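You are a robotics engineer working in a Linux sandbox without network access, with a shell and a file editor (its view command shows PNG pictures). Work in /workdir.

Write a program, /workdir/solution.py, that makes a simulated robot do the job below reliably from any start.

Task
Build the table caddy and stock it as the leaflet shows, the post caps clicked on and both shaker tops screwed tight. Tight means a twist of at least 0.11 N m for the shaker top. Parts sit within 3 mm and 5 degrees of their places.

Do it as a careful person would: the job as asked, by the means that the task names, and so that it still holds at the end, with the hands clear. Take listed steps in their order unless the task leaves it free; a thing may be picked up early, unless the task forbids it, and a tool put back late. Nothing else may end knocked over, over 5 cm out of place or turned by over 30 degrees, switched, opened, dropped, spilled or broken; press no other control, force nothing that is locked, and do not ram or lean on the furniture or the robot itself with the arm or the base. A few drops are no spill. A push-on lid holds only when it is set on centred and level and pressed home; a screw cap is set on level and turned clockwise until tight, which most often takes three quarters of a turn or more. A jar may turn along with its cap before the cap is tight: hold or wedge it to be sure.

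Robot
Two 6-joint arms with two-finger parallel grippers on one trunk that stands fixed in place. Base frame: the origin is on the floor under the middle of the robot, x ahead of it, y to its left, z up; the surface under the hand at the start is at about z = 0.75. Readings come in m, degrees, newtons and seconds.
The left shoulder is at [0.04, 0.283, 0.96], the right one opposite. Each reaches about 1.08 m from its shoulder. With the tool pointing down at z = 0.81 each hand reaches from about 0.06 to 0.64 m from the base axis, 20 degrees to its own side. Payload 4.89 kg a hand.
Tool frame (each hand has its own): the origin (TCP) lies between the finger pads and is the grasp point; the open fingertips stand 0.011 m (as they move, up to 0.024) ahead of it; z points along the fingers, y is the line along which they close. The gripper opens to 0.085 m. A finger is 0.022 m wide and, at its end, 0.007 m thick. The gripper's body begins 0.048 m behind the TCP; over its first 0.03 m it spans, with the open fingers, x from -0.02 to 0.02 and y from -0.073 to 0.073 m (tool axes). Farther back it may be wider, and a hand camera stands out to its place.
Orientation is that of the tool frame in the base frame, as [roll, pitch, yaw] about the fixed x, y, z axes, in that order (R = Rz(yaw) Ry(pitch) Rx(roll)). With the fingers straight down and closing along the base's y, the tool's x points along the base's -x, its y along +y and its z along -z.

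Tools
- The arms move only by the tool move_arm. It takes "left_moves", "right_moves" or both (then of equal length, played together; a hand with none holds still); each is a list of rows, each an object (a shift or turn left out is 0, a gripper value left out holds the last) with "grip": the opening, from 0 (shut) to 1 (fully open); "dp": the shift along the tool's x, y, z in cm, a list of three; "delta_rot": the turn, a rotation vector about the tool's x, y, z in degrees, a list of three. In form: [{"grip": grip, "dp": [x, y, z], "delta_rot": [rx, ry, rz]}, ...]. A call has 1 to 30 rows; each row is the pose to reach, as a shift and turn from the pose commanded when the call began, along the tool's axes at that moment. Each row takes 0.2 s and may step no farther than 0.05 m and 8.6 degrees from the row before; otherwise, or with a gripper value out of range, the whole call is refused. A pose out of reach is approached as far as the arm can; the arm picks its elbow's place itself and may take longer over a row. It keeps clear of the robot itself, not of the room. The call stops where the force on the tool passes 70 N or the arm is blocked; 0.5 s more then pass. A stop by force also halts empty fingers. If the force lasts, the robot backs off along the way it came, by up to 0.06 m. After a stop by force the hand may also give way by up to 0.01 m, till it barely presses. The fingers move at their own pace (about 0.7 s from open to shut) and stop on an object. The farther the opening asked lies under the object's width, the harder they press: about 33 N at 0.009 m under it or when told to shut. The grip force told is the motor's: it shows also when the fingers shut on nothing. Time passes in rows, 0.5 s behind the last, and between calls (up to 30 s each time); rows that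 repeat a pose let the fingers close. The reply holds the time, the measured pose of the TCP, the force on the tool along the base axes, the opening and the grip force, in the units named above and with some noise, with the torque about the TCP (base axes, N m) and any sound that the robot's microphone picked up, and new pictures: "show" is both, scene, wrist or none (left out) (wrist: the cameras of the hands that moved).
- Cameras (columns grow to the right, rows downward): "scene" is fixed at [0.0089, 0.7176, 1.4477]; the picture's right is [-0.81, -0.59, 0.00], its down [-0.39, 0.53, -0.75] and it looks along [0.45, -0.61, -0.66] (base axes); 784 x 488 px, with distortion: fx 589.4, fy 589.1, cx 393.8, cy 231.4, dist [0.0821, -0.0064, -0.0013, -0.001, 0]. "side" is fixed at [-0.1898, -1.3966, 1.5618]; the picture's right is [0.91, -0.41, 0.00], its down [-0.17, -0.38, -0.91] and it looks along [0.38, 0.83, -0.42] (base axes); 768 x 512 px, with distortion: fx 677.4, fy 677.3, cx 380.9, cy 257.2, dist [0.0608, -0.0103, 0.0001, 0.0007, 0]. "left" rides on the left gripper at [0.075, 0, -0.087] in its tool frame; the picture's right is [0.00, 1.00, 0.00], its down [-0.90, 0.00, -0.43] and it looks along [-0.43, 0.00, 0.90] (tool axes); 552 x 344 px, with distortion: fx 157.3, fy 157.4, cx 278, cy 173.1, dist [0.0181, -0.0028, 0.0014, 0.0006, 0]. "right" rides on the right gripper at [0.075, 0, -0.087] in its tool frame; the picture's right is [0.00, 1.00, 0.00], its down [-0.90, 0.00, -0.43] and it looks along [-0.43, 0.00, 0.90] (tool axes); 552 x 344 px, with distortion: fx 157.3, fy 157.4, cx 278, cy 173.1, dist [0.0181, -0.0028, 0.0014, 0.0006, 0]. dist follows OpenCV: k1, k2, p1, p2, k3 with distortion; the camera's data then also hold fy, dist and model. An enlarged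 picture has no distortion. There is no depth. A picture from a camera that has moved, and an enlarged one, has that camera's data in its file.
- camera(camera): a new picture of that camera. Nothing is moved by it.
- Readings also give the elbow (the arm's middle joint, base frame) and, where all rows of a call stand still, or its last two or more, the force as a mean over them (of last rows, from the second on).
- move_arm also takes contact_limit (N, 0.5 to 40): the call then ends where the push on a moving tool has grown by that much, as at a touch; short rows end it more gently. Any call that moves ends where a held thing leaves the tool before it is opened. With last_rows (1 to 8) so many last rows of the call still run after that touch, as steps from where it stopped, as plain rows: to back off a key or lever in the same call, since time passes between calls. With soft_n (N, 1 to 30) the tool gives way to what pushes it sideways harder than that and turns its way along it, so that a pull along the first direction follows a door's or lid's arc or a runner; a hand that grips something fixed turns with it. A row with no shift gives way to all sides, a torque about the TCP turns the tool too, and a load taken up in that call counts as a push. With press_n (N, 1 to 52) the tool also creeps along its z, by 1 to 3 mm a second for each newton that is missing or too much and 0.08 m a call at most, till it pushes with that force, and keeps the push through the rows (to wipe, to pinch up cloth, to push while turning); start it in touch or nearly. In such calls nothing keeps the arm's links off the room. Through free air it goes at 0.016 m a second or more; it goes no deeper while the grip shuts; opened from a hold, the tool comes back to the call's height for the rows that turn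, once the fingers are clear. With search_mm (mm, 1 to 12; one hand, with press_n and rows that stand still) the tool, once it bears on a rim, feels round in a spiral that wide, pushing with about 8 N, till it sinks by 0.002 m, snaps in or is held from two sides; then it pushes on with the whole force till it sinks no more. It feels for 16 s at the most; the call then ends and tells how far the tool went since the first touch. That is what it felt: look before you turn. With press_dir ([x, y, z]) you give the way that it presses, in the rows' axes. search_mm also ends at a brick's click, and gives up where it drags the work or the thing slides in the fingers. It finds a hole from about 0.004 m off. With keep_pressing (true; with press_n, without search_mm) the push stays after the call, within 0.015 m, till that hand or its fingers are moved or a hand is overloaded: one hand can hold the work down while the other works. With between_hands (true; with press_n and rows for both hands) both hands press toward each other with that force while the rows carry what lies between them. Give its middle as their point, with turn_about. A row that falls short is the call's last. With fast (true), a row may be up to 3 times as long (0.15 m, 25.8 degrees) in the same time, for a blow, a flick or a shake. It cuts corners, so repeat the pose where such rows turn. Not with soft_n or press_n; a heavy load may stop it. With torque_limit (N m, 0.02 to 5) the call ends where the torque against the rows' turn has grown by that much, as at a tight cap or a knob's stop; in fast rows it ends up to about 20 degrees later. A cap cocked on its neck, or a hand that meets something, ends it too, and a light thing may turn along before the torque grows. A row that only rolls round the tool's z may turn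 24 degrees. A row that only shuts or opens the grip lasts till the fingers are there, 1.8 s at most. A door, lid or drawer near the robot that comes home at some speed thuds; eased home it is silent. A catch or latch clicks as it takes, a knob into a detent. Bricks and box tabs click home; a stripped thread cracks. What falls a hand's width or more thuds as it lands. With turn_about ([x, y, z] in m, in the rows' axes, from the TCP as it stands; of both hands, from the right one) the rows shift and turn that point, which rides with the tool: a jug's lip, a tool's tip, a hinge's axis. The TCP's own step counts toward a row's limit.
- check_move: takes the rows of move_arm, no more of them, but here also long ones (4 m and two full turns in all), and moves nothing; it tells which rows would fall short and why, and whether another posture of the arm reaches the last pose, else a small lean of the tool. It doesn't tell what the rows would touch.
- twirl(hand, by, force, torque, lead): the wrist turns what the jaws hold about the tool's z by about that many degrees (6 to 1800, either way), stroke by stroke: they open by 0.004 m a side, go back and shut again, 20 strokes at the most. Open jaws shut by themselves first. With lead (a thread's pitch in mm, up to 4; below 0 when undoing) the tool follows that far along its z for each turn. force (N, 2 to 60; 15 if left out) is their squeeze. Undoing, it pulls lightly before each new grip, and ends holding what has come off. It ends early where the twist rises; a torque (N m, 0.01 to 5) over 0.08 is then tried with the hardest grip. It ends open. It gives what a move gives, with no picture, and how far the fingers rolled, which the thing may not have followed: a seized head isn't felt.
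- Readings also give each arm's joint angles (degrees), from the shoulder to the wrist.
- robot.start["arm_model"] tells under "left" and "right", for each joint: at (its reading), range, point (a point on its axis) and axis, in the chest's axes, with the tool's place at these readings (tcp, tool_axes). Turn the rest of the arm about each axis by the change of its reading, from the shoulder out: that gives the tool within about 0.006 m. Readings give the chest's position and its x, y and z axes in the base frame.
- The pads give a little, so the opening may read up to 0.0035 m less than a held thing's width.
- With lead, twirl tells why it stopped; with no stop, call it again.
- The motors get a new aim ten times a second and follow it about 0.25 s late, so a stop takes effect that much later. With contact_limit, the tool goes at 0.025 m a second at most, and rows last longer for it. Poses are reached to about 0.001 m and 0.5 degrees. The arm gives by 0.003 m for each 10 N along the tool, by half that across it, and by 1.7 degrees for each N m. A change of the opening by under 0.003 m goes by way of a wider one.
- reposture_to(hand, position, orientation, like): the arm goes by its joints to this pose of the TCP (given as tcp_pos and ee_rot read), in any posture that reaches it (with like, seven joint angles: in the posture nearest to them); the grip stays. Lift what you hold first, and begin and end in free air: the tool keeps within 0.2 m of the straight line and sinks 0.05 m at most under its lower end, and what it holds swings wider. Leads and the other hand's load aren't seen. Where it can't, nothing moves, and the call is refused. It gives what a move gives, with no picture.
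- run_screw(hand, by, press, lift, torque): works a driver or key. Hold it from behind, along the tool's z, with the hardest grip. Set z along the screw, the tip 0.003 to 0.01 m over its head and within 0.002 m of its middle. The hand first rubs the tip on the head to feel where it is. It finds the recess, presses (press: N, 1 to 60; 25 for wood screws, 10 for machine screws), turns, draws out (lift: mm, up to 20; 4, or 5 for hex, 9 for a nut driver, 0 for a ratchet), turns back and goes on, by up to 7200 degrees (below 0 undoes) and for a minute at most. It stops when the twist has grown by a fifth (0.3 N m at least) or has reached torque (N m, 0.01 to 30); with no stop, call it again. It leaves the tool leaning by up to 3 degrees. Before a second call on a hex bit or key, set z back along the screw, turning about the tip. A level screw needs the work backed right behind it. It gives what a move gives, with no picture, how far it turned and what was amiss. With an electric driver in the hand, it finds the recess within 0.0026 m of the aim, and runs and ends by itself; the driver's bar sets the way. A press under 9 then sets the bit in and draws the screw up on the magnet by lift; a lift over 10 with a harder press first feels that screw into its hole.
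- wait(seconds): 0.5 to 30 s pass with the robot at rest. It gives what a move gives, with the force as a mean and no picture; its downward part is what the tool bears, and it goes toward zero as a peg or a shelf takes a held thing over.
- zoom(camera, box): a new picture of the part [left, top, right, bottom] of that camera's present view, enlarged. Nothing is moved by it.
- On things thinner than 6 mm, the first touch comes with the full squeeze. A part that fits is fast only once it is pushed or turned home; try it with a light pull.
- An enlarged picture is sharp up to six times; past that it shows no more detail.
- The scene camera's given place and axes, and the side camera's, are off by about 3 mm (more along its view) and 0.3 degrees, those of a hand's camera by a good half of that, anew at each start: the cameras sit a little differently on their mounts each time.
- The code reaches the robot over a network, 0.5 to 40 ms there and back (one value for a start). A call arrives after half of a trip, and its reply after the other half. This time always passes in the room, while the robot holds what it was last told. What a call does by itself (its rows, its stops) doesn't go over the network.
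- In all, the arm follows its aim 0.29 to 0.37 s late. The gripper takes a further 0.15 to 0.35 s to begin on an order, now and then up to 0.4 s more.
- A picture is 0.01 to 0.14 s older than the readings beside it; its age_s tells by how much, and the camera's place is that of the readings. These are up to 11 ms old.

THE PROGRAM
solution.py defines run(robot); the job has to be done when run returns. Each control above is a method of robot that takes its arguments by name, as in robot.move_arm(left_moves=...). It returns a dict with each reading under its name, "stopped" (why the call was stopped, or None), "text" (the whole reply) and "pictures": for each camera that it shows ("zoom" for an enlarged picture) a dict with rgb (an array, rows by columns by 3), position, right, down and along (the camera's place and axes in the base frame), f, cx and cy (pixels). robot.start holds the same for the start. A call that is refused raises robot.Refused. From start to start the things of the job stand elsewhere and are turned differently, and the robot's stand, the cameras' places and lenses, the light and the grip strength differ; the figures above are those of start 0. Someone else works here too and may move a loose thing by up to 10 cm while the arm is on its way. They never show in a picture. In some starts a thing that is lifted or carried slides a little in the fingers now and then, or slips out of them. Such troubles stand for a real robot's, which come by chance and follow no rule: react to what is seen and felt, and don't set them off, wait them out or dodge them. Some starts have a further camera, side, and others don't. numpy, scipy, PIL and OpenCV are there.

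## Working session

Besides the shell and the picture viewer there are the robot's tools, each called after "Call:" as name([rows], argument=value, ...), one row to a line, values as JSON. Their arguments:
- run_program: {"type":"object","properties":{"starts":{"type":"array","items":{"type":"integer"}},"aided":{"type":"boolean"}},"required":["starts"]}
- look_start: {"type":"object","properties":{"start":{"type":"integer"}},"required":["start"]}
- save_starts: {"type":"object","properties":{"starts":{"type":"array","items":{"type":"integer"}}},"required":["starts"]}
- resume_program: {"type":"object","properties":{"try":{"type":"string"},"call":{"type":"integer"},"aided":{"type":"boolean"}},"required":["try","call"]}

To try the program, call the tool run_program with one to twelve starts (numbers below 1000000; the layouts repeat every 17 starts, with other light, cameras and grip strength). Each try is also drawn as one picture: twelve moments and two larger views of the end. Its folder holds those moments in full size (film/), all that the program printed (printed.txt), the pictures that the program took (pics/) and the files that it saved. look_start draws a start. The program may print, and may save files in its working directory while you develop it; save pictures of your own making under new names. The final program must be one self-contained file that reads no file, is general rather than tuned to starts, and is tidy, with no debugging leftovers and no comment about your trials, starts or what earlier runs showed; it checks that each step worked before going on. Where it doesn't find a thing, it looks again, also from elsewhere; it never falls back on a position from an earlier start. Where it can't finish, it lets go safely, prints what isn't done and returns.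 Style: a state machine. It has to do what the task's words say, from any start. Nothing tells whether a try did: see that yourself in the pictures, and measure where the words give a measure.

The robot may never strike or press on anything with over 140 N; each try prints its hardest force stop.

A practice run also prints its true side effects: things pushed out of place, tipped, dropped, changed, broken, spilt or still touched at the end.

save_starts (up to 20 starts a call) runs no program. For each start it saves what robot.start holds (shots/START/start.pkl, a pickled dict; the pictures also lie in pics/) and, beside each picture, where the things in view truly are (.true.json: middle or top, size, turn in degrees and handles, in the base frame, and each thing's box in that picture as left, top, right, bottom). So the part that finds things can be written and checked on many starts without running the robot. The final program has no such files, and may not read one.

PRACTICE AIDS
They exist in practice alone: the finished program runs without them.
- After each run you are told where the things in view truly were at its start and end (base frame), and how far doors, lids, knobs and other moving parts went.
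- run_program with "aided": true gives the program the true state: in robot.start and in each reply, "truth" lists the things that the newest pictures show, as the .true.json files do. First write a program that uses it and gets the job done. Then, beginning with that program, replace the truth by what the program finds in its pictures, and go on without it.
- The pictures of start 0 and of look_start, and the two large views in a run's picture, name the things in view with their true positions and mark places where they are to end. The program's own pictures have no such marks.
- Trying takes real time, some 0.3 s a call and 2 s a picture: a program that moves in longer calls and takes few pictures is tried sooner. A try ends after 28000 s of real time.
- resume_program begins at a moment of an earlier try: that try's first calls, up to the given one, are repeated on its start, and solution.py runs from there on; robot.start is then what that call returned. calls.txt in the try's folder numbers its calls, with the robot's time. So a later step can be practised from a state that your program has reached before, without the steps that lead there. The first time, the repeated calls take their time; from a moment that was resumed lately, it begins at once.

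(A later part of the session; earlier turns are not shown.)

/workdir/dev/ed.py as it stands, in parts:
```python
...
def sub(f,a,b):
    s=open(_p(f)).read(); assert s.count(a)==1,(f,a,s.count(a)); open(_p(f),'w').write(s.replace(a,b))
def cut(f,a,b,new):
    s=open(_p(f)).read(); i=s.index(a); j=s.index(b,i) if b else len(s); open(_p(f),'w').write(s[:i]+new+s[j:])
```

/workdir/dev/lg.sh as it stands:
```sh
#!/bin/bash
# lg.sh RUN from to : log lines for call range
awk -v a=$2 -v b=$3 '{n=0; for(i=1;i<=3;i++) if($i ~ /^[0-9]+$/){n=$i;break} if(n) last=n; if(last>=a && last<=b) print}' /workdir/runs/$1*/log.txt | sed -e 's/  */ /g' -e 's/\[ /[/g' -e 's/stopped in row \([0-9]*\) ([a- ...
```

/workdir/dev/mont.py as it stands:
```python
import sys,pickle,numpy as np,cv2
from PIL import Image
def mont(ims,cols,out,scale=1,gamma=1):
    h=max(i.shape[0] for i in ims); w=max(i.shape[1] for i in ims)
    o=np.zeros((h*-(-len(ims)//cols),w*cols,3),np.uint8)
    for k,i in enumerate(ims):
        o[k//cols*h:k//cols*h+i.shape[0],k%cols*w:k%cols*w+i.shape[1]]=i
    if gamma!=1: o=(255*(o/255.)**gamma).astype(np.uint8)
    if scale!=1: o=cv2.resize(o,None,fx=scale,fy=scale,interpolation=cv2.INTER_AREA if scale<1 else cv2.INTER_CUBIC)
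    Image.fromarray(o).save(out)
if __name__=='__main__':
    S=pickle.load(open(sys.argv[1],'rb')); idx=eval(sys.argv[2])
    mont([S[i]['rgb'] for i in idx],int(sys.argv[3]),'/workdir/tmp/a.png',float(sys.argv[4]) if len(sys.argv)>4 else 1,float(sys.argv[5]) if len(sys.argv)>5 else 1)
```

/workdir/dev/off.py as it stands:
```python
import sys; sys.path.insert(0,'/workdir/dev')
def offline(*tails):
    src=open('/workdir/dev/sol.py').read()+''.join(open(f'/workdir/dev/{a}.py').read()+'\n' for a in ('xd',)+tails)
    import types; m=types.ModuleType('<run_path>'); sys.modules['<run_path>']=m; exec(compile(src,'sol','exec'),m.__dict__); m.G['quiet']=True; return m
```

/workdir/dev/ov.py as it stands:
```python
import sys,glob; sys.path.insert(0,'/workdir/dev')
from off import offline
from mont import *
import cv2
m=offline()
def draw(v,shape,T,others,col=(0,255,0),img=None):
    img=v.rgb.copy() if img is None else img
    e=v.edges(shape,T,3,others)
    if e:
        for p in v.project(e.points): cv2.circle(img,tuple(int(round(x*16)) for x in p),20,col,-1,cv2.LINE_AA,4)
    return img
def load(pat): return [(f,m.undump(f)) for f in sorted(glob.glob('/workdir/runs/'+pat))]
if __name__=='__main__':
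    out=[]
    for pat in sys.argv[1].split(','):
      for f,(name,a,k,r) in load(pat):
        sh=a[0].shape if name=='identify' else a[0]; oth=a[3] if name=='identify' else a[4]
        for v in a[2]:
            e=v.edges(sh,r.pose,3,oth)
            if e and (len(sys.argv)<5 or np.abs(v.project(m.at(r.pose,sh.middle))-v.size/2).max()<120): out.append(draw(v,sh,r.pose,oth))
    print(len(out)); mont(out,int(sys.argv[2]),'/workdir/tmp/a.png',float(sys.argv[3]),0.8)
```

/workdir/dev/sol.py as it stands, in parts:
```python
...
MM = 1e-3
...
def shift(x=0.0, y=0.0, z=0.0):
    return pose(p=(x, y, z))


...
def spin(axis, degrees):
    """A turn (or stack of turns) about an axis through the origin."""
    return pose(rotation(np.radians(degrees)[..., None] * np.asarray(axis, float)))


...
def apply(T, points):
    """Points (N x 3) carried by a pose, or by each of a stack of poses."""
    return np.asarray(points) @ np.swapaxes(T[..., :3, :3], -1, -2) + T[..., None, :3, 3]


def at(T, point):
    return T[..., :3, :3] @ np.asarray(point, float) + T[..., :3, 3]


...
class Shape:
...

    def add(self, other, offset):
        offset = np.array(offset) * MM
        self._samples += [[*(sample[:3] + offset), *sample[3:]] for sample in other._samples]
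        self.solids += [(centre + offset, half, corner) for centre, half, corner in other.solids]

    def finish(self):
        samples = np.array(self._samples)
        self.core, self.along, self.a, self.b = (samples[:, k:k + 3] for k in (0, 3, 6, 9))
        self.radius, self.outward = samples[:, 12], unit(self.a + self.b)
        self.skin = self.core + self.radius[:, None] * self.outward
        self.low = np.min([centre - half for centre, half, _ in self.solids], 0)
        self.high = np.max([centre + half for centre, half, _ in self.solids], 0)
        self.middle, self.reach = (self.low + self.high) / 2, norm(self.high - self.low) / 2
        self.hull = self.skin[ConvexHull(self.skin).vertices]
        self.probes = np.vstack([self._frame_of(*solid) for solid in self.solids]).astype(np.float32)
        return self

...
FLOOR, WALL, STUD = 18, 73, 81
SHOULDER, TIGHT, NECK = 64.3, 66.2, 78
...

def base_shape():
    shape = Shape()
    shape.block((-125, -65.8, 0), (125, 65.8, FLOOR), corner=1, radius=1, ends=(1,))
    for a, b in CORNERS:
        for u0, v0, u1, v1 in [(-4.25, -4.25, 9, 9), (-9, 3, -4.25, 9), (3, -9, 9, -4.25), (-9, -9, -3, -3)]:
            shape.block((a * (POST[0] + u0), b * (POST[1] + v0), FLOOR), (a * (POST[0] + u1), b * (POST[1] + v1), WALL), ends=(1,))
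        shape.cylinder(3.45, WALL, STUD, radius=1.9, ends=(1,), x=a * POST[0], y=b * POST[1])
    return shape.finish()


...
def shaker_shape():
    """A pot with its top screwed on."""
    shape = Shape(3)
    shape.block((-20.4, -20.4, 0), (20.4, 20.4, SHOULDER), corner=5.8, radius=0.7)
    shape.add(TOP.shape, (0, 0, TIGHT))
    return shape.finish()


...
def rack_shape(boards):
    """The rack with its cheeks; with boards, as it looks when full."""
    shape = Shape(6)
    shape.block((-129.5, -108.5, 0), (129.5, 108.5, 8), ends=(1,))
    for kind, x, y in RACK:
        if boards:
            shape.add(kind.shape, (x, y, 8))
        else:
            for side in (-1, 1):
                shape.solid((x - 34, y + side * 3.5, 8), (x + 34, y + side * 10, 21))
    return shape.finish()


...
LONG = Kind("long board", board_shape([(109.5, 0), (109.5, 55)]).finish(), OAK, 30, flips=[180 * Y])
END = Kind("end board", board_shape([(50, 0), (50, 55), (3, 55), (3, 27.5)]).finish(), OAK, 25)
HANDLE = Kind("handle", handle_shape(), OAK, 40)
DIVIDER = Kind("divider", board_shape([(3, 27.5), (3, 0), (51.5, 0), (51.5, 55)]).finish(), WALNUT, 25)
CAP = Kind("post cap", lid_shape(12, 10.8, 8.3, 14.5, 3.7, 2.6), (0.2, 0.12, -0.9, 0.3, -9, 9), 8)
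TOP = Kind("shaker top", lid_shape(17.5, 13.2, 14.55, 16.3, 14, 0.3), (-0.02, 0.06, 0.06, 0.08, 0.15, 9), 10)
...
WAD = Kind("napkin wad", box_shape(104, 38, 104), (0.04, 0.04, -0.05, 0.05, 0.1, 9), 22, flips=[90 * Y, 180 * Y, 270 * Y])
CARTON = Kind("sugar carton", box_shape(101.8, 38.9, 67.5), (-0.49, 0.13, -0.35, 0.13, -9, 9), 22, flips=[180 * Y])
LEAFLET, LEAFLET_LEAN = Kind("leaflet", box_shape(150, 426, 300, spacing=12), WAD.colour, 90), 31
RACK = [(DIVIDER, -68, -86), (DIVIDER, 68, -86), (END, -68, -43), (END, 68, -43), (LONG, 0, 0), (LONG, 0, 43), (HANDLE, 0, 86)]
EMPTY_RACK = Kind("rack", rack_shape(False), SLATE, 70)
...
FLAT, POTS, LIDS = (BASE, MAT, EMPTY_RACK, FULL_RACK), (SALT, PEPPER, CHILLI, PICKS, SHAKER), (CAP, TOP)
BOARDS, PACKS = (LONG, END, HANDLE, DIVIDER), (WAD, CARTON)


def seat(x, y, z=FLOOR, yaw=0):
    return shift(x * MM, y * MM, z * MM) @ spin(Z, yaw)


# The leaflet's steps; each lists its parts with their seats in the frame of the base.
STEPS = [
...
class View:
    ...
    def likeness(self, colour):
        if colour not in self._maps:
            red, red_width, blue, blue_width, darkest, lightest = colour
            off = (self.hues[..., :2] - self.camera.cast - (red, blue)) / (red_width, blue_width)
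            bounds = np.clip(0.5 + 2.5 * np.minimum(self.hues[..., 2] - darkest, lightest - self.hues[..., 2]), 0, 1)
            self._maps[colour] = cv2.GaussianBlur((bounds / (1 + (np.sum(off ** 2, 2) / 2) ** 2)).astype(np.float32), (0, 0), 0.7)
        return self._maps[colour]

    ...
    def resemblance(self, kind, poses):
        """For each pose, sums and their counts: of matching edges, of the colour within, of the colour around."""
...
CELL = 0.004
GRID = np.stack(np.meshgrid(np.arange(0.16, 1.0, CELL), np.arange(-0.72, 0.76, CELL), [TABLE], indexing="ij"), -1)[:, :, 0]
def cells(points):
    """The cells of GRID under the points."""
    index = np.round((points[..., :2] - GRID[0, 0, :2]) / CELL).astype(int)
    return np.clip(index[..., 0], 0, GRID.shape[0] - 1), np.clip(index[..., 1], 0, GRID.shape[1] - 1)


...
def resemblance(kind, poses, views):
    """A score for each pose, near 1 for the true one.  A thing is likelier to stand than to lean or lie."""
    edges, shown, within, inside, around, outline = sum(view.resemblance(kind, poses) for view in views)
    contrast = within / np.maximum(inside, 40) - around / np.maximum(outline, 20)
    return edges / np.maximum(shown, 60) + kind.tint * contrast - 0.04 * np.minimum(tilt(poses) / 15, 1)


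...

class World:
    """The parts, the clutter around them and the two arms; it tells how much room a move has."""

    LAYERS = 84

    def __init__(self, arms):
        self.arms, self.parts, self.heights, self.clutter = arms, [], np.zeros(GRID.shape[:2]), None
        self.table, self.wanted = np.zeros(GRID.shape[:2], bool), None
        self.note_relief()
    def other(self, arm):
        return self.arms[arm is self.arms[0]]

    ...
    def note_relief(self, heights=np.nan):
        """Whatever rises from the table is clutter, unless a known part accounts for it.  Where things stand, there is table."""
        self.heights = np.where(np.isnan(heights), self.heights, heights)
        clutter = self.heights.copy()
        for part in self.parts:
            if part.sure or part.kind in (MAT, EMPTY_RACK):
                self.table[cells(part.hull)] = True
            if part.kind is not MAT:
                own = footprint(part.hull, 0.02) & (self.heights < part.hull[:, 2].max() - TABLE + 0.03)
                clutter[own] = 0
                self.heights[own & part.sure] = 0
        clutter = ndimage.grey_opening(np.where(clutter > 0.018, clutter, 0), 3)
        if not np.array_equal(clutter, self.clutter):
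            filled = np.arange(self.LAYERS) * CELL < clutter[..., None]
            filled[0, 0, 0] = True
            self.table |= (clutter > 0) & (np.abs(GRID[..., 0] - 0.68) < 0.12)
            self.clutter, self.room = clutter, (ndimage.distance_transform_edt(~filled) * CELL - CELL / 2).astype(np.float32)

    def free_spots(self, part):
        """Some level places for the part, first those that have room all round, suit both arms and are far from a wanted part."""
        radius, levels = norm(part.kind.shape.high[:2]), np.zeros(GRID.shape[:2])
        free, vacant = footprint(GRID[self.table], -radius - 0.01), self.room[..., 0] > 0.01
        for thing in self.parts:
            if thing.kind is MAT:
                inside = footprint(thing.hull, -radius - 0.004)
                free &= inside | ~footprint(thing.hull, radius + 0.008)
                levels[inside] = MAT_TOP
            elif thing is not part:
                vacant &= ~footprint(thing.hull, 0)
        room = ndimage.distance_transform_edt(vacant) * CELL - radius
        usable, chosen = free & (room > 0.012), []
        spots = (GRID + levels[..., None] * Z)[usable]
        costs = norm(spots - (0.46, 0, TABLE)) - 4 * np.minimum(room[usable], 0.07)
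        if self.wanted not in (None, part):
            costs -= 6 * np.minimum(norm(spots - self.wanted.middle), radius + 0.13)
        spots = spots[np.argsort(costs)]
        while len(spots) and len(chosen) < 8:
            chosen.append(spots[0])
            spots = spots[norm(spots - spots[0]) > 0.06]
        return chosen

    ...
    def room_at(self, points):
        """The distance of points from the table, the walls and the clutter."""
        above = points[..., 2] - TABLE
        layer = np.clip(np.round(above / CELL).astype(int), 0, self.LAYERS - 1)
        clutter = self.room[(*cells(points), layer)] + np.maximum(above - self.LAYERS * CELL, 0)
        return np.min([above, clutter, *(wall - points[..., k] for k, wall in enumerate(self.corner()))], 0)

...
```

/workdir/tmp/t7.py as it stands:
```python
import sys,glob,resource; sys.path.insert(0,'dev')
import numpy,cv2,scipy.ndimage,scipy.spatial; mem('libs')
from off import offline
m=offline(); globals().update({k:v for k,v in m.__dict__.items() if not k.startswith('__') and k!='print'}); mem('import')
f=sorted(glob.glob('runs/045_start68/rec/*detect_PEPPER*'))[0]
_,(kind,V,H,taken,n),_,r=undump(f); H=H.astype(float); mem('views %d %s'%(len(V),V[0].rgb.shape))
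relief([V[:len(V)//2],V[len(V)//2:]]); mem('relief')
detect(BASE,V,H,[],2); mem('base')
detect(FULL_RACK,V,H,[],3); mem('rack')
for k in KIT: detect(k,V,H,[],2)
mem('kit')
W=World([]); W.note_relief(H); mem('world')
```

```bash
cd /workdir; ls runs/045_start77 runs/045_start77/film; grep -v "^    " runs/045_start77/log.txt | sed -n '/ 653 screw/,/ 872 /p' | cut -c1-200 | grep -v "^ [0-9]" | head -50; python3 dev/ov.py "045_start77/rec/0670*,045_start77/rec/0847*" 3 0.6
```

```text
runs/045_start77:
calls.txt
ck
film
film.png
log.txt
pics
printed.txt
rec
solution.py

runs/045_start77/film:
00_0s.png
01_38s.png
02_92s.png
03_161s.png
04_256s.png
05_367s.png
06_561s.png
07_775s.png
08_962s.png
09_1126s.png
10_1387s.png
11_1557s.png
== 653 screw 1096s real 1150 cpu 100 shaker top
!! 658 Trouble: the shaker top slipped out of the fingers.
== 658 recover 1105s real 1162 cpu 100 shaker top
== 662 choose 1112s real 1166 cpu 100 shaker top
== 662 inspect 1112s real 1166 cpu 100 
 > 670 refit_base BASE sup 0.17 n 506 d=(0.8 -3.3 0.0) r=(0.0 0.0 1.4) (439.2 122.1 749.9) yaw -87.8 tilt 0.1 
!! 670 Trouble: the base is not where it was.
== 670 recover 1117s real 1171 cpu 101 
== 674 survey 1123s real 1174 cpu 101 
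 > detect base 0.36(395 121 t0)
 > 759 calibrate BASE sup 0.17 n 2452 d=(-0.6 6.3 -0.4) r=(-0.0 0.0 1.0) (401.0 120.4 746.0) yaw -97.1 tilt 0.0 
 > detect base 0.47(412 122 t0)
 > 847 calibrate BASE sup 0.41 n 2382 d=(-3.3 0.4 1.1) r=(0.0 -0.0 -0.6) (412.7 124.9 747.5) yaw -101.9 tilt 0.0 
== 847 choose 1328s real 1333 cpu 118 
== 847 inspect 1328s real 1333 cpu 118 
 > 855 refit_base BASE sup 0.50 n 562 d=(-0.1 -0.0 0.0) r=(0.0 0.0 0.0) (412.7 125.0 747.5) yaw -101.9 tilt 0.0 
 > 855 examine SHAKER sup 0.72 n 386 d=(0.5 -1.2 2.8) r=(-0.0 -0.0 -6.8) (403.8 212.7 768.3) yaw -108.7 tilt 0.0 
== 855 adjust 1335s real 1340 cpu 119 
 > seize shaker left cost 3.2 open 49 tool (403.8 212.7 864.1) yaw 161.3 tilt 180.0 grasp (0.0 0.0 95.8) yaw 180.0 tilt 180.0
 > 857 still_there SHAKER sup 0.78 n 188 d=(0.1 -0.3 -0.0) r=(-0.0 0.1 -0.4) (403.4 212.7 768.3) yaw -109.1 tilt 0.1 
== 862 inspect 1351s real 1351 cpu 119 
 > 870 refit_base BASE sup 0.47 n 677 d=(-0.0 0.3 0.0) r=(0.0 0.0 -0.1) (413.0 125.0 747.6) yaw -102.0 tilt 0.0 
 > 870 examine SHAKER sup 0.76 n 327 d=(0.5 -0.4 2.6) r=(-0.0 0.0 -0.0) (405.0 212.4 768.2) yaw -102.0 tilt 0.0 
== 870 choose 1356s real 1357 cpu 120 
== 870 take 1356s real 1357 cpu 120 sugar carton
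 > seize sugar carton right cost 1.7 open 53 tool (452.9 -154.4 828.0) yaw -89.9 tilt 135.0 grasp (59.3 0.0 70.1) yaw 0.0 tilt 135.0
 > 872 still_there CARTON sup 0.30 n 76 d=(-7.3 -1.5 0.0) r=(-0.0 0.0 -2.4) (454.2 -102.5 757.9) yaw 87.8 tilt 0.0 
39
```

View /workdir/tmp/a.png

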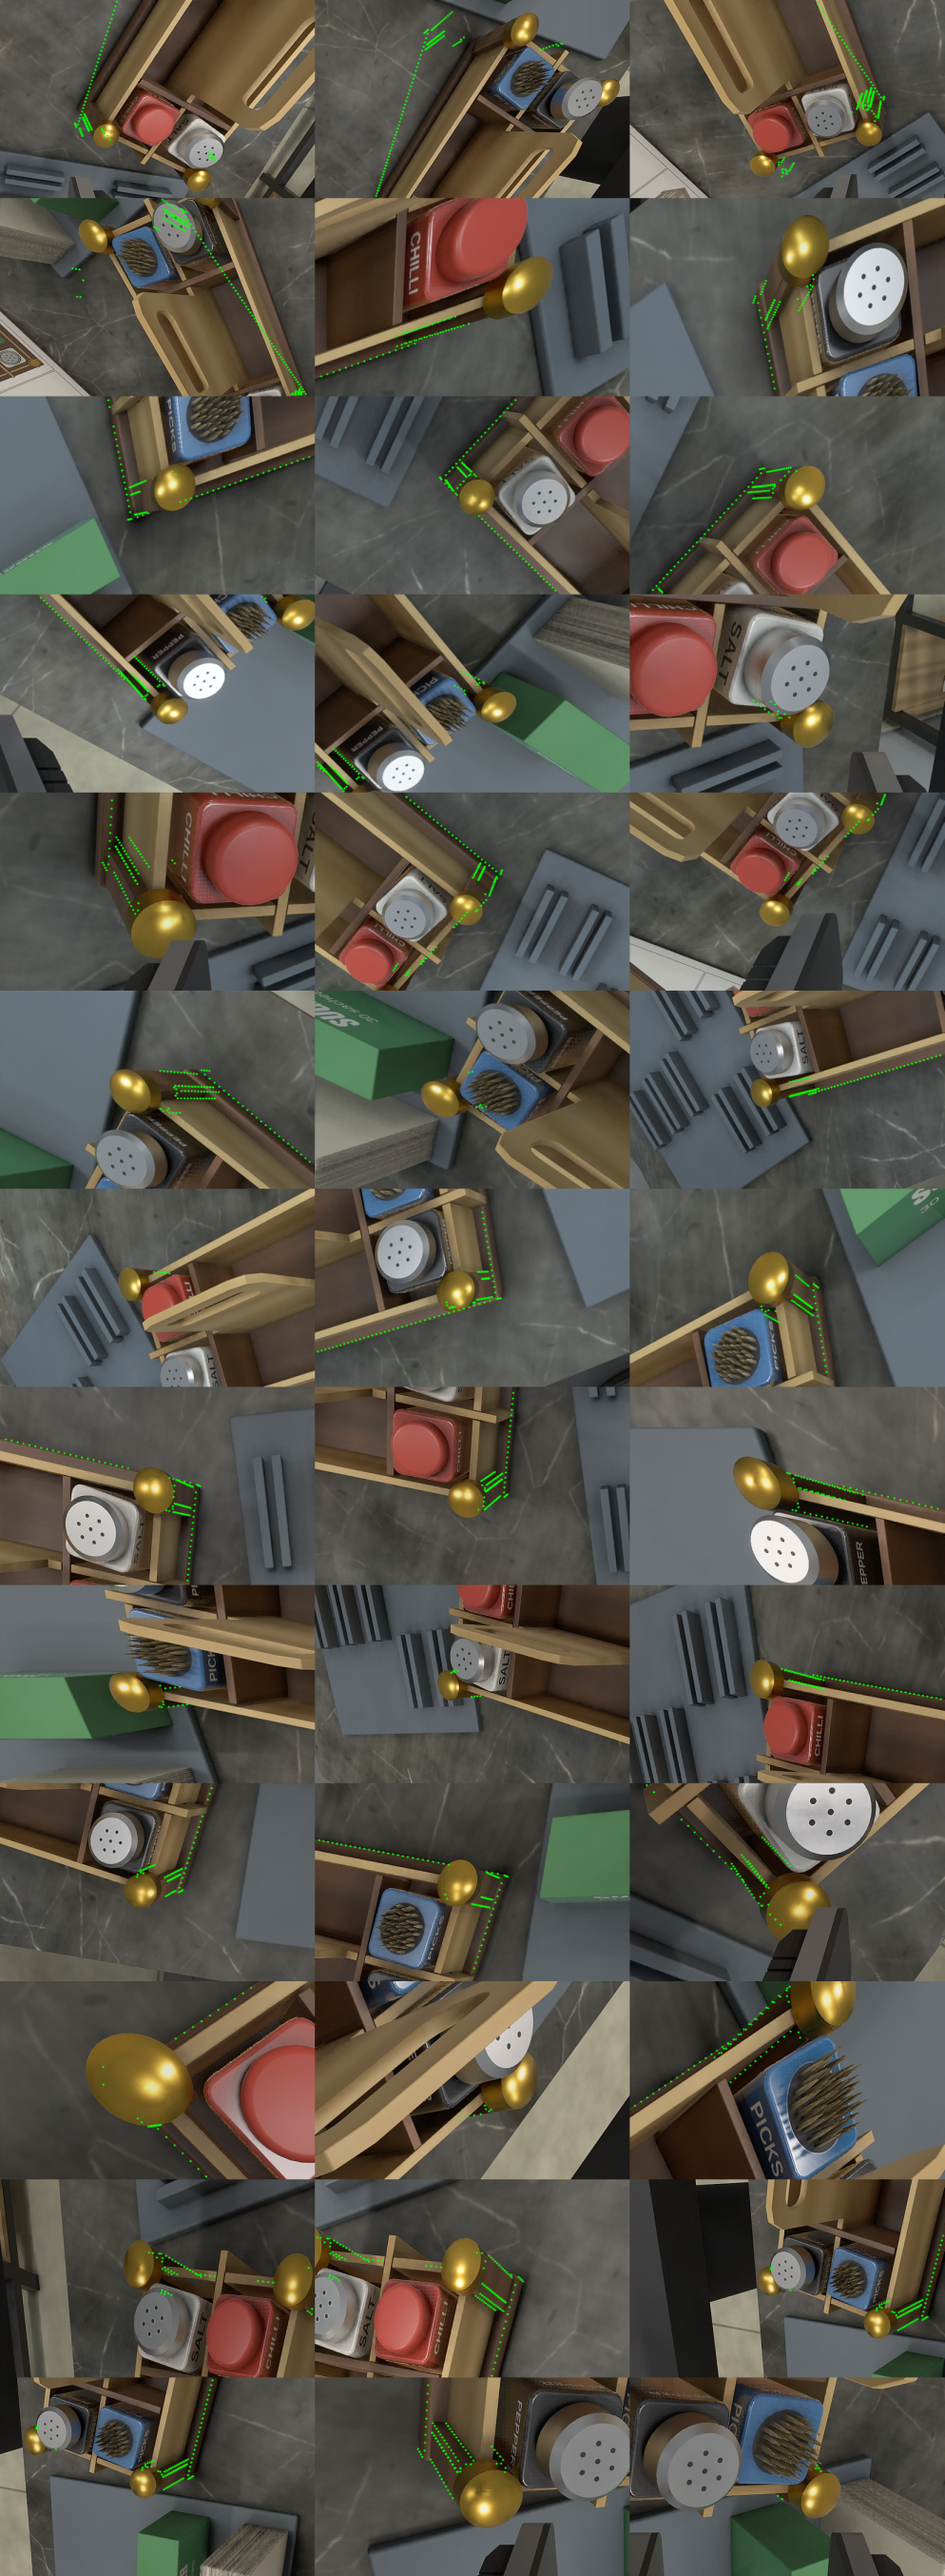

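```bash
cd /workdir; grep "refit_base" runs/04[45]*/log.txt | grep -E "d=\((-?[2-9]|[-0-9.]+ -?[2-9])" | cut -c1-190; echo; grep "still_there BASE" runs/04[45]*/log.txt | awk '{print $7,$9}' | sort -k2 -n | awk '{a[NR]=$0} END{print NR; for(i=1;i<=NR;i+=8) printf "%s | ", a[i]}'; echo; grep -h "^ *[0-9]* [0-9.]* [lr] 1 w0 " runs/04[45]*/log.txt | grep -o "w=3[0-9.]*" | sort | uniq -c | head -40; cat dev/off.py dev/ed.py dev/build.py
```

```text
runs/045_start77/log.txt: > 470 refit_base BASE sup 0.56 n 448 d=(2.3 -2.0 -0.0) r=(0.0 -0.0 -0.4) (442.6 123.3 749.8) yaw -89.0 tilt 0.1 
runs/045_start77/log.txt: > 670 refit_base BASE sup 0.17 n 506 d=(0.8 -3.3 0.0) r=(0.0 0.0 1.4) (439.2 122.1 749.9) yaw -87.8 tilt 0.1 
runs/045_start81/log.txt: > 341 refit_base BASE sup 0.42 n 507 d=(-0.4 -3.0 0.0) r=(0.0 0.0 0.0) (629.8 113.5 749.5) yaw -100.5 tilt 0.0 
runs/045_start81/log.txt: > 473 refit_base BASE sup 0.57 n 993 d=(0.3 2.5 0.1) r=(-0.0 -0.0 0.5) (631.5 113.0 749.6) yaw -100.2 tilt 0.0 

111
0.61 10 | 0.71 72 | 0.47 92 | 0.52 104 | 0.76 114 | 0.44 123 | 0.57 126 | 0.54 130 | 0.46 146 | 0.53 165 | 0.46 178 | 0.47 190 | 0.51 222 | 0.60 263 | 
      1 w=33.3
      2 w=33.4
      9 w=33.5
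     10 w=33.6
     10 w=33.7
      9 w=33.8
      6 w=33.9
     14 w=34.0
      9 w=34.1
      6 w=34.2
      6 w=34.3
     10 w=34.4
      8 w=34.5
      9 w=34.6
     14 w=34.7
     28 w=34.8
     17 w=34.9
     12 w=35.0
      1 w=35.1
      1 w=35.3
      1 w=37.8
      4 w=37.9
      5 w=38.0
      2 w=38.1
      3 w=38.2
      1 w=38.3
      1 w=38.4
      5 w=38.5
import sys; sys.path.insert(0,'/workdir/dev')
def offline(*tails):
    src=open('/workdir/dev/sol.py').read()+''.join(open(f'/workdir/dev/{a}.py').read()+'\n' for a in ('xd',)+tails)
    import types; m=types.ModuleType('<run_path>'); sys.modules['<run_path>']=m; exec(compile(src,'sol','exec'),m.__dict__); m.G['quiet']=True; return m
def _p(f): return '/workdir/dev/src/'+f+('' if f.endswith('.py') else '.py')
def sub(f,a,b):
    s=open(_p(f)).read(); assert s.count(a)==1,(f,a,s.count(a)); open(_p(f),'w').write(s.replace(a,b))
def cut(f,a,b,new):
    s=open(_p(f)).read(); i=s.index(a); j=s.index(b,i) if b else len(s); open(_p(f),'w').write(s[:i]+new+s[j:])
import glob,sys
src=''.join(open(f).read() for f in sorted(glob.glob('/workdir/dev/src/*.py')))
src=src.rstrip('\n')+'\n'
open('/workdir/dev/sol.py','w').write(src)
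if len(sys.argv)>1:
    tail='' if sys.argv[1]=='final' else '\n\n'+''.join(open(f'/workdir/dev/{a}.py').read()+'\n' for a in sys.argv[1:])
    open('/workdir/solution.py','w').write(src+tail)
print(src.count('\n'),'lines')
```

```bash
cd /workdir; dev/lg.sh 045_start77 448 472 210 | head -50; echo; grep -E "refit_base|calibrate" runs/045_start81/log.txt | cut -c1-150; python3 dev/ov.py "045_start81/rec/0341_refit_base*,045_start77/rec/0470_refit_base*" 2 1
```

```text
 448 699.2 r 3 True [363.7 -360.5 798. ] err [-0.8 -1. 0. ] [-0.1 0. 0.1] F=[1. 0. 0.7] M=[0.03 -0.01 -0.03] w=23.8 
== 448 carry 699s real 741 cpu 81 post cap
 449 703.6 r 17 True [400.1 9.9 894.2] err [-1.4 -0.6 -1.2] [-0.1 -0. 0.3] F=[-1.2 0.4 1. ] M=[0. -0.02 0.01] w=23.8 
== 449 fit 704s real 745 cpu 81 post cap
 > 450 still_there BASE sup 0.73 n 187 d=(0.3 -0.2 -0.0) r=(0.0 -0.1 0.1) (444.3 125.3 749.8) yaw -88.5 tilt 0.1 
 > 451 refit_load CAP sup 0.71 n 50 d=(0.2 0.1 0.6) r=(-0.2 -0.1 0.1) (391.5 9.7 864.2) yaw 1.8 tilt 0.4 
 452 705.0 r 2 True [400.1 9.9 894.2] err [-1.4 -0.4 -0.9] [-0.3 -0.2 0.4] F=[-0.5 0.1 -0.1] M=[-0.01 -0.03 0.01] w=23.8 
 453 707.3 r 8 contact=4 True [400.5 10.1 866.7] err [-1. -0.2 -0.3] [-0.3 -0.2 0.4] F=[0.6 0.4 -0.2] M=[0.01 0. -0.04] w=23.8 
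 454 708.2 r 1 True [400.2 10.3 865.7] err [-1.3 0. -0.2] [-0.3 -0.2 0.4] F=[0.1 -0.3 0.2] M=[-0.01 0. -0.01] w=23.8 
 455 709.1 r 1 True [401.1 9.4 865.7] err [-0.4 -0.9 0.9] [0.1 0.2 -0.1] F=[-0.9 -0.8 -0.7] M=[0.01 -0.03 0. ] w=23.8 
 456 710.4 r 3 True [401.9 9.9 863.8] err [0.4 -0.4 0.1] [0.1 0.2 -0.1] F=[0.3 0. -0.5] M=[-0.02 -0.02 0.02] w=23.8 
!! sound 457 heard: snap
 457 713.4 r 11 contact=25 True [402.4 10.2 846.2] err [0.9 -0.1 3.5] [0.1 0.1 -0. ] F=[-0.4 0.9 10.7] M=[0.05 0.13 0.05] w=23.1 heard: snap
 458 714.5 r 2 True [400.4 9.7 850.8] err [-1.1 -0.6 -1.9] [-0.4 0. -0.2] F=[0.8 1.5 -5.1] M=[-0.08 -0.02 -0.02] w=23.1 
 459 717.3 r 1 w28 True [400. 9.1 850.1] err [-1.5 -1.2 -2.6] [-0.2 -0.1 -0. ] F=[-0.2 -0.8 0.4] M=[-0.02 0.01 -0.01] w=28.1 
 460 720.3 r 11 True [438.4 11.2 953.5] err [-0.1 0.3 -0.7] [-0.2 -0.1 -0. ] F=[0.3 -0.2 0.3] M=[-0.03 0.01 0.03] w=28.1 
== 460 choose 720s real 762 cpu 82 post cap
== 460 take 720s real 762 cpu 82 post cap
 > seize post cap right cost 4.6 open 38 tool (285.8 -297.8 780.6) yaw -148.0 tilt 160.0 grasp (8.9 0.0 30.6) yaw 180.0 tilt 160.0
 461 723.6 r 10 w38 True [307.4 -285.7 846.4] err [1.3 -0.6 0. ] [0.1 -0.1 0.1] F=[0. 0.5 -0.1] M=[-0.01 -0.02 0. ] w=38.1 
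 > 462 still_there CAP sup 0.92 n 37 d=(0.3 0.1 -0.0) r=(0.0 -0.0 0.0) (278.1 -302.4 750.0) yaw 137.0 tilt 0.0 
 463 727.9 r 18 contact=4 True [286.2 -297.6 780.3] err [0.4 0.2 -0.3] [0.1 -0.1 0.1] F=[-0.6 -0.8 -0.3] M=[0.02 0. -0.03] w=38.1 
 464 729.2 r 1 w0 True [286.1 -297.6 780.3] err [0.1 0.2 -0.2] [0. -0.1 0.1] F=[0.8 0. 0. ] M=[0.03 0. 0.01] w=24.0 
 465 731.2 r 6 True [285.1 -297.1 828.9] err [-0.9 0.7 0.4] [0. -0.1 0.1] F=[0.4 0.4 -0.1] M=[-0.02 0.02 -0.01] w=24.0 
== 465 carry 731s real 769 cpu 82 post cap
 466 735.6 r 17 True [513.3 13. 890.1] err [2.4 -0.2 0.9] [0.1 -0. 0.1] F=[0. 0.4 0. ] M=[-0.01 -0.04 -0.02] w=24.0 
== 466 fit 736s real 772 cpu 82 post cap
 > 467 still_there BASE sup 0.52 n 121 d=(2.0 -2.0 -0.0) r=(-0.0 -0.0 -0.7) (442.6 123.5 749.8) yaw -89.3 tilt 0.0 
 468 740.9 l 8 True [380.2 78.8 1061.7] err [1.8 -0.2 -1.4] [-0. 0.3 -0.2] F=[0.6 -0.8 0.8] M=[0.02 -0.02 -0.01] w=28.7 
 > 470 refit_base BASE sup 0.56 n 448 d=(2.3 -2.0 -0.0) r=(0.0 -0.0 -0.4) (442.6 123.3 749.8) yaw -89.0 tilt 0.1 
 > 472 refit_load CAP sup 0.64 n 104 d=(-0.4 0.1 0.5) r=(-0.0 0.3 0.1) (503.7 12.9 860.3) yaw 1.5 tilt 0.2 

 > 82 calibrate BASE sup 0.60 n 6833 d=(0.4 -1.7 3.1) r=(-0.0 -0.0 -0.1) (633.1 112.3 749.5) yaw -100.2 tilt 0.0 
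 > 144 refit_base BASE sup 0.71 n 870 d=(0.0 -0.0 -0.0) r=(-0.0 -0.0 -0.0) (633.1 112.3 749.5) yaw -100.2 tilt 0.0 
 > 180 refit_base BASE sup 0.66 n 702 d=(0.0 -0.2 -0.0) r=(-0.0 -0.0 0.1) (632.9 112.3 749.5) yaw -100.1 tilt 0.0 
 > 207 refit_base BASE sup 0.58 n 1162 d=(0.3 0.3 -0.0) r=(-0.0 0.0 0.0) (633.1 112.0 749.4) yaw -100.1 tilt 0.0 
 > 220 refit_base BASE sup 0.55 n 640 d=(-0.3 -0.8 0.0) r=(0.0 -0.0 -0.1) (632.4 112.4 749.5) yaw -100.2 tilt 0.0 
 > 254 refit_base BASE sup 0.55 n 628 d=(-0.3 -0.3 -0.0) r=(0.0 -0.0 -0.1) (632.2 112.7 749.4) yaw -100.3 tilt 0.0 
 > 278 refit_base BASE sup 0.57 n 1062 d=(0.3 0.6 0.0) r=(-0.0 0.0 -0.1) (632.7 112.3 749.5) yaw -100.4 tilt 0.0 
 > 291 refit_base BASE sup 0.51 n 482 d=(-0.5 -0.4 0.0) r=(-0.0 0.0 -0.0) (632.5 112.9 749.5) yaw -100.5 tilt 0.0 
 > 326 refit_base BASE sup 0.58 n 899 d=(0.2 0.3 0.0) r=(-0.0 0.0 -0.0) (632.7 112.6 749.5) yaw -100.5 tilt 0.0 
 > 341 refit_base BASE sup 0.42 n 507 d=(-0.4 -3.0 0.0) r=(0.0 0.0 0.0) (629.8 113.5 749.5) yaw -100.5 tilt 0.0 
 > 417 refit_base BASE sup 0.41 n 530 d=(-0.1 -0.7 -0.0) r=(-0.0 -0.0 -0.3) (629.1 113.7 749.5) yaw -100.7 tilt 0.0 
 > 473 refit_base BASE sup 0.57 n 993 d=(0.3 2.5 0.1) r=(-0.0 -0.0 0.5) (631.5 113.0 749.6) yaw -100.2 tilt 0.0 
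 > 554 refit_base BASE sup 0.58 n 637 d=(0.1 -0.3 0.0) r=(-0.0 0.0 -0.1) (631.1 112.9 749.6) yaw -100.3 tilt 0.0 
 > 644 refit_base BASE sup 0.59 n 410 d=(0.1 -0.1 -0.0) r=(-0.0 -0.0 0.1) (631.0 112.9 749.6) yaw -100.2 tilt 0.0 
 > 672 refit_base BASE sup 0.59 n 552 d=(0.1 0.3 -0.0) r=(-0.0 -0.0 -0.0) (631.3 112.7 749.6) yaw -100.2 tilt 0.0 
 > 787 refit_base BASE sup 0.54 n 505 d=(-0.2 -0.3 -0.0) r=(-0.0 -0.0 0.2) (631.0 113.0 749.5) yaw -100.1 tilt 0.0 
 > 806 refit_base BASE sup 0.59 n 523 d=(-0.2 0.5 -0.0) r=(0.0 -0.0 -0.3) (631.6 113.1 749.5) yaw -100.4 tilt 0.0 
 > 831 refit_base BASE sup 0.59 n 313 d=(0.3 0.0 -0.0) r=(-0.0 0.0 -0.0) (631.5 112.8 749.5) yaw -100.4 tilt 0.0 
 > 852 refit_base BASE sup 0.52 n 517 d=(-0.0 0.1 0.0) r=(0.0 0.0 -0.0) (631.6 112.8 749.5) yaw -100.4 tilt 0.0 
 > 867 refit_base BASE sup 0.61 n 567 d=(-0.2 -0.0 0.0) r=(0.0 -0.0 0.0) (631.6 113.0 749.5) yaw -100.3 tilt 0.0 
 > 879 refit_base BASE sup 0.59 n 324 d=(0.5 -0.2 -0.0) r=(-0.0 -0.0 -0.0) (631.4 112.6 749.5) yaw -100.4 tilt 0.0 
 > 902 refit_base BASE sup 0.53 n 568 d=(-0.3 0.1 0.0) r=(-0.0 0.0 -0.0) (631.5 112.9 749.5) yaw -100.4 tilt 0.0 
 > 919 refit_base BASE sup 0.57 n 598 d=(-0.1 0.0 -0.0) r=(0.0 0.0 0.1) (631.5 113.0 749.5) yaw -100.3 tilt 0.0 
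 > 935 refit_base BASE sup 0.59 n 595 d=(0.2 -0.1 0.0) r=(0.0 0.0 -0.0) (631.4 112.8 749.6) yaw -100.3 tilt 0.0 
4
```

View /workdir/tmp/a.png

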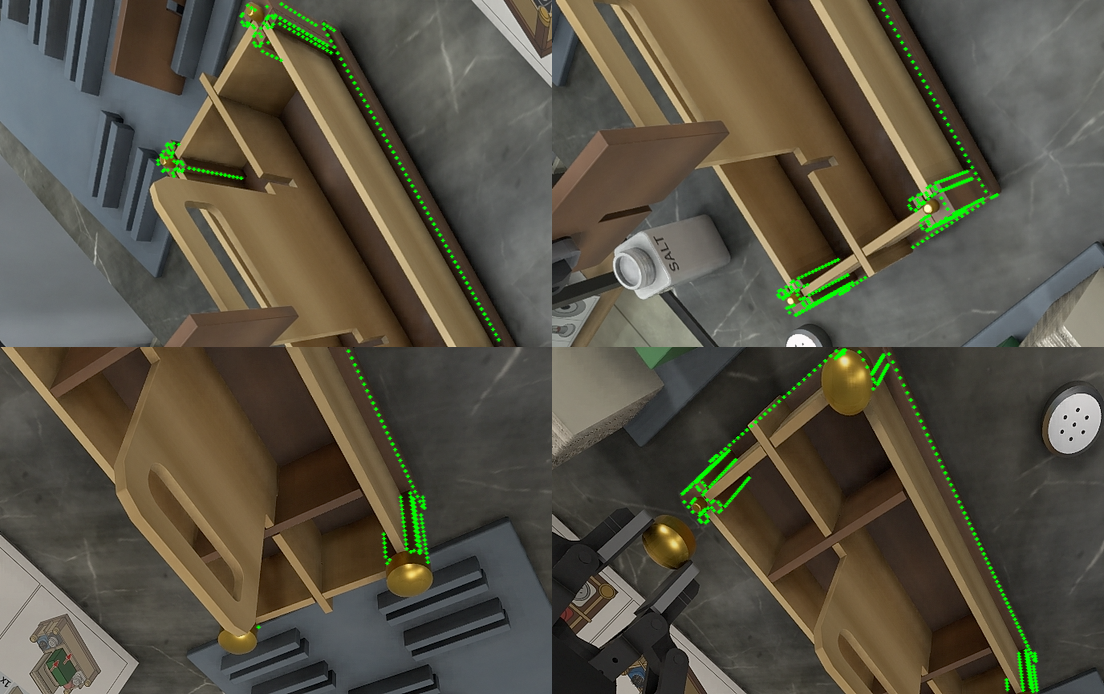

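```bash
cd /workdir; cp -r dev/src dev/old/src_045; grep -h "calibrate BASE" runs/04[345]*/log.txt | awk '{print $6}' | sort -n | tr '\n' ' '; cat > tmp/e1.py <<'E'
import sys; sys.path.insert(0,'dev')
from ed import *
# composite shapes
cut('20_shape','    def add(self, other, offset):','    def finish(self):','''    def add(self, other, T):
        """Join another shape, at a pose that is turned by whole quarter turns only."""
        R, samples = T[:3, :3], np.array(other._samples)
        self._samples += list(np.hstack([apply(T, samples[:, :3]), *(samples[:, k:k + 3] @ R.T for k in (3, 6, 9)), samples[:, 12:]]))
        self.solids += [(at(T, centre), np.abs(R) @ half, corner) for centre, half, corner in other.solids]

''')
sub('30_parts','''def seat(x, y, z=FLOOR, yaw=0):
    return shift(x * MM, y * MM, z * MM) @ spin(Z, yaw)


''','')
sub('30_parts','''RACK = [''','''RACK = [''')
sub('30_parts','''def base_shape():''','''def seat(x, y, z=FLOOR, yaw=0):
    return shift(x * MM, y * MM, z * MM) @ spin(Z, yaw)


def base_shape():''')
sub('30_parts','shape.add(TOP.shape, (0, 0, TIGHT))','shape.add(TOP.shape, seat(0, 0, TIGHT))')
sub('30_parts','shape.add(kind.shape, (x, y, 8))','shape.add(kind.shape, seat(x, y, 8))')
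sub('30_parts','''BOARDS, PACKS = (LONG, END, HANDLE, DIVIDER), (WAD, CARTON)


''','''BOARDS, PACKS, FIXED = (LONG, END, HANDLE, DIVIDER), (WAD, CARTON), (LONG, END, HANDLE, CAP)

''')
# memory
sub('60_world','''            filled = np.arange(self.LAYERS) * CELL < clutter[..., None]
            filled[0, 0, 0] = True
            self.table |= (clutter > 0) & (np.abs(GRID[..., 0] - 0.68) < 0.12)
            self.clutter, self.room = clutter, (ndimage.distance_transform_edt(~filled) * CELL - CELL / 2).astype(np.float32)
''','''            self.table |= (clutter > 0) & (np.abs(GRID[..., 0] - 0.68) < 0.12)
            self.clutter, self.room = clutter, clearance(clutter, self.LAYERS)
''')
sub('60_world','''class World:''','''def clearance(heights, layers, limit=28):
    """For each layer of cells over GRID, their distance from a relief, up to a limit (in cells)."""
    level = np.array([cv2.distanceTransform(np.uint8(heights <= k * CELL), cv2.DIST_L2, 5).clip(0, limit) ** 2 for k in range(layers)])
    squares = level.copy()
    for rise in range(1, limit):
        np.minimum(squares[rise:], level[:-rise] + rise ** 2, out=squares[rise:])
    return (np.sqrt(squares) - 0.5) * np.float32(CELL)


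class World:''')
sub('60_world','self.room[..., 0] > 0.01','self.room[0] > 0.01')
sub('60_world','self.room[(*cells(points), layer)]','self.room[(layer, *cells(points))]')
sub('45_find','''    edges, shown, within, inside, around, outline = sum(view.resemblance(kind, poses) for view in views)
''','''    batches = np.array_split(poses, 1 + len(poses) // 1000)
    edges, shown, within, inside, around, outline = np.hstack([sum(view.resemblance(kind, batch) for view in views) for batch in batches])
''')
sub('40_sight','''        if colour not in self._maps:
''','''        """A map of how well the shrunk picture matches a colour; the last one is kept."""
        if colour not in self._maps:
''')
sub('40_sight','self._maps[colour] = cv2.GaussianBlur((bounds / (1 + (np.sum(off ** 2, 2) / 2) ** 2)).astype(np.float32), (0, 0), 0.7)','self._maps = {colour: cv2.GaussianBlur((bounds / (1 + (np.sum(off ** 2, 2) / 2) ** 2)).astype(np.float32), (0, 0), 0.7)}')
E
python3 tmp/e1.py; python3 dev/build.py; grep -n "room\[" dev/src/*.py dev/*.py | grep -v "^dev/sol"; python3 tmp/t7.py
```

```text
0.17 0.41 0.54 0.56 0.57 0.58 0.59 0.59 0.60 0.60 0.60 0.60 0.61 0.61 0.61 0.62 0.64 0.64 0.67 2224 lines
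dev/src/60_world.py:84:        free, vacant = footprint(GRID[self.table], -radius - 0.01), self.room[0] > 0.01
dev/src/60_world.py:95:        costs = norm(spots - (0.46, 0, TABLE)) - 4 * np.minimum(room[usable], 0.07)
dev/src/60_world.py:112:        clutter = self.room[(layer, *cells(points))] + np.maximum(above - self.LAYERS * CELL, 0)
libs peak 80 now 82
import peak 98 now 101
views 15 (347, 552, 3) peak 150 now 154
relief peak 251 now 165
 > detect base 0.83(480 125 t0)
base peak 251 now 239
 > detect rack 0.77(431 397 t0)
rack peak 251 now 246
 > detect sugar carton 1.13(428 -81 t1)
 > detect napkin wad 1.08(524 -95 t1) 0.50(640 -277 t16)
 > detect chilli pot 1.05(311 -217 t0) 0.38(644 -11 t12)
 > detect salt pot 1.05(352 70 t1) 0.41(664 261 t100)
 > detect toothpick pot 0.87(319 -377 t0) 0.34(638 -107 t100)
 > detect pepper pot 0.59(344 198 t0)
 > detect shaker top 1.12(314 -281 t177) 0.95(315 -20 t168)
 > detect post cap 1.23(582 -79 t1) 1.09(264 -129 t2)
kit peak 251 now 250
world peak 374 now 357
```

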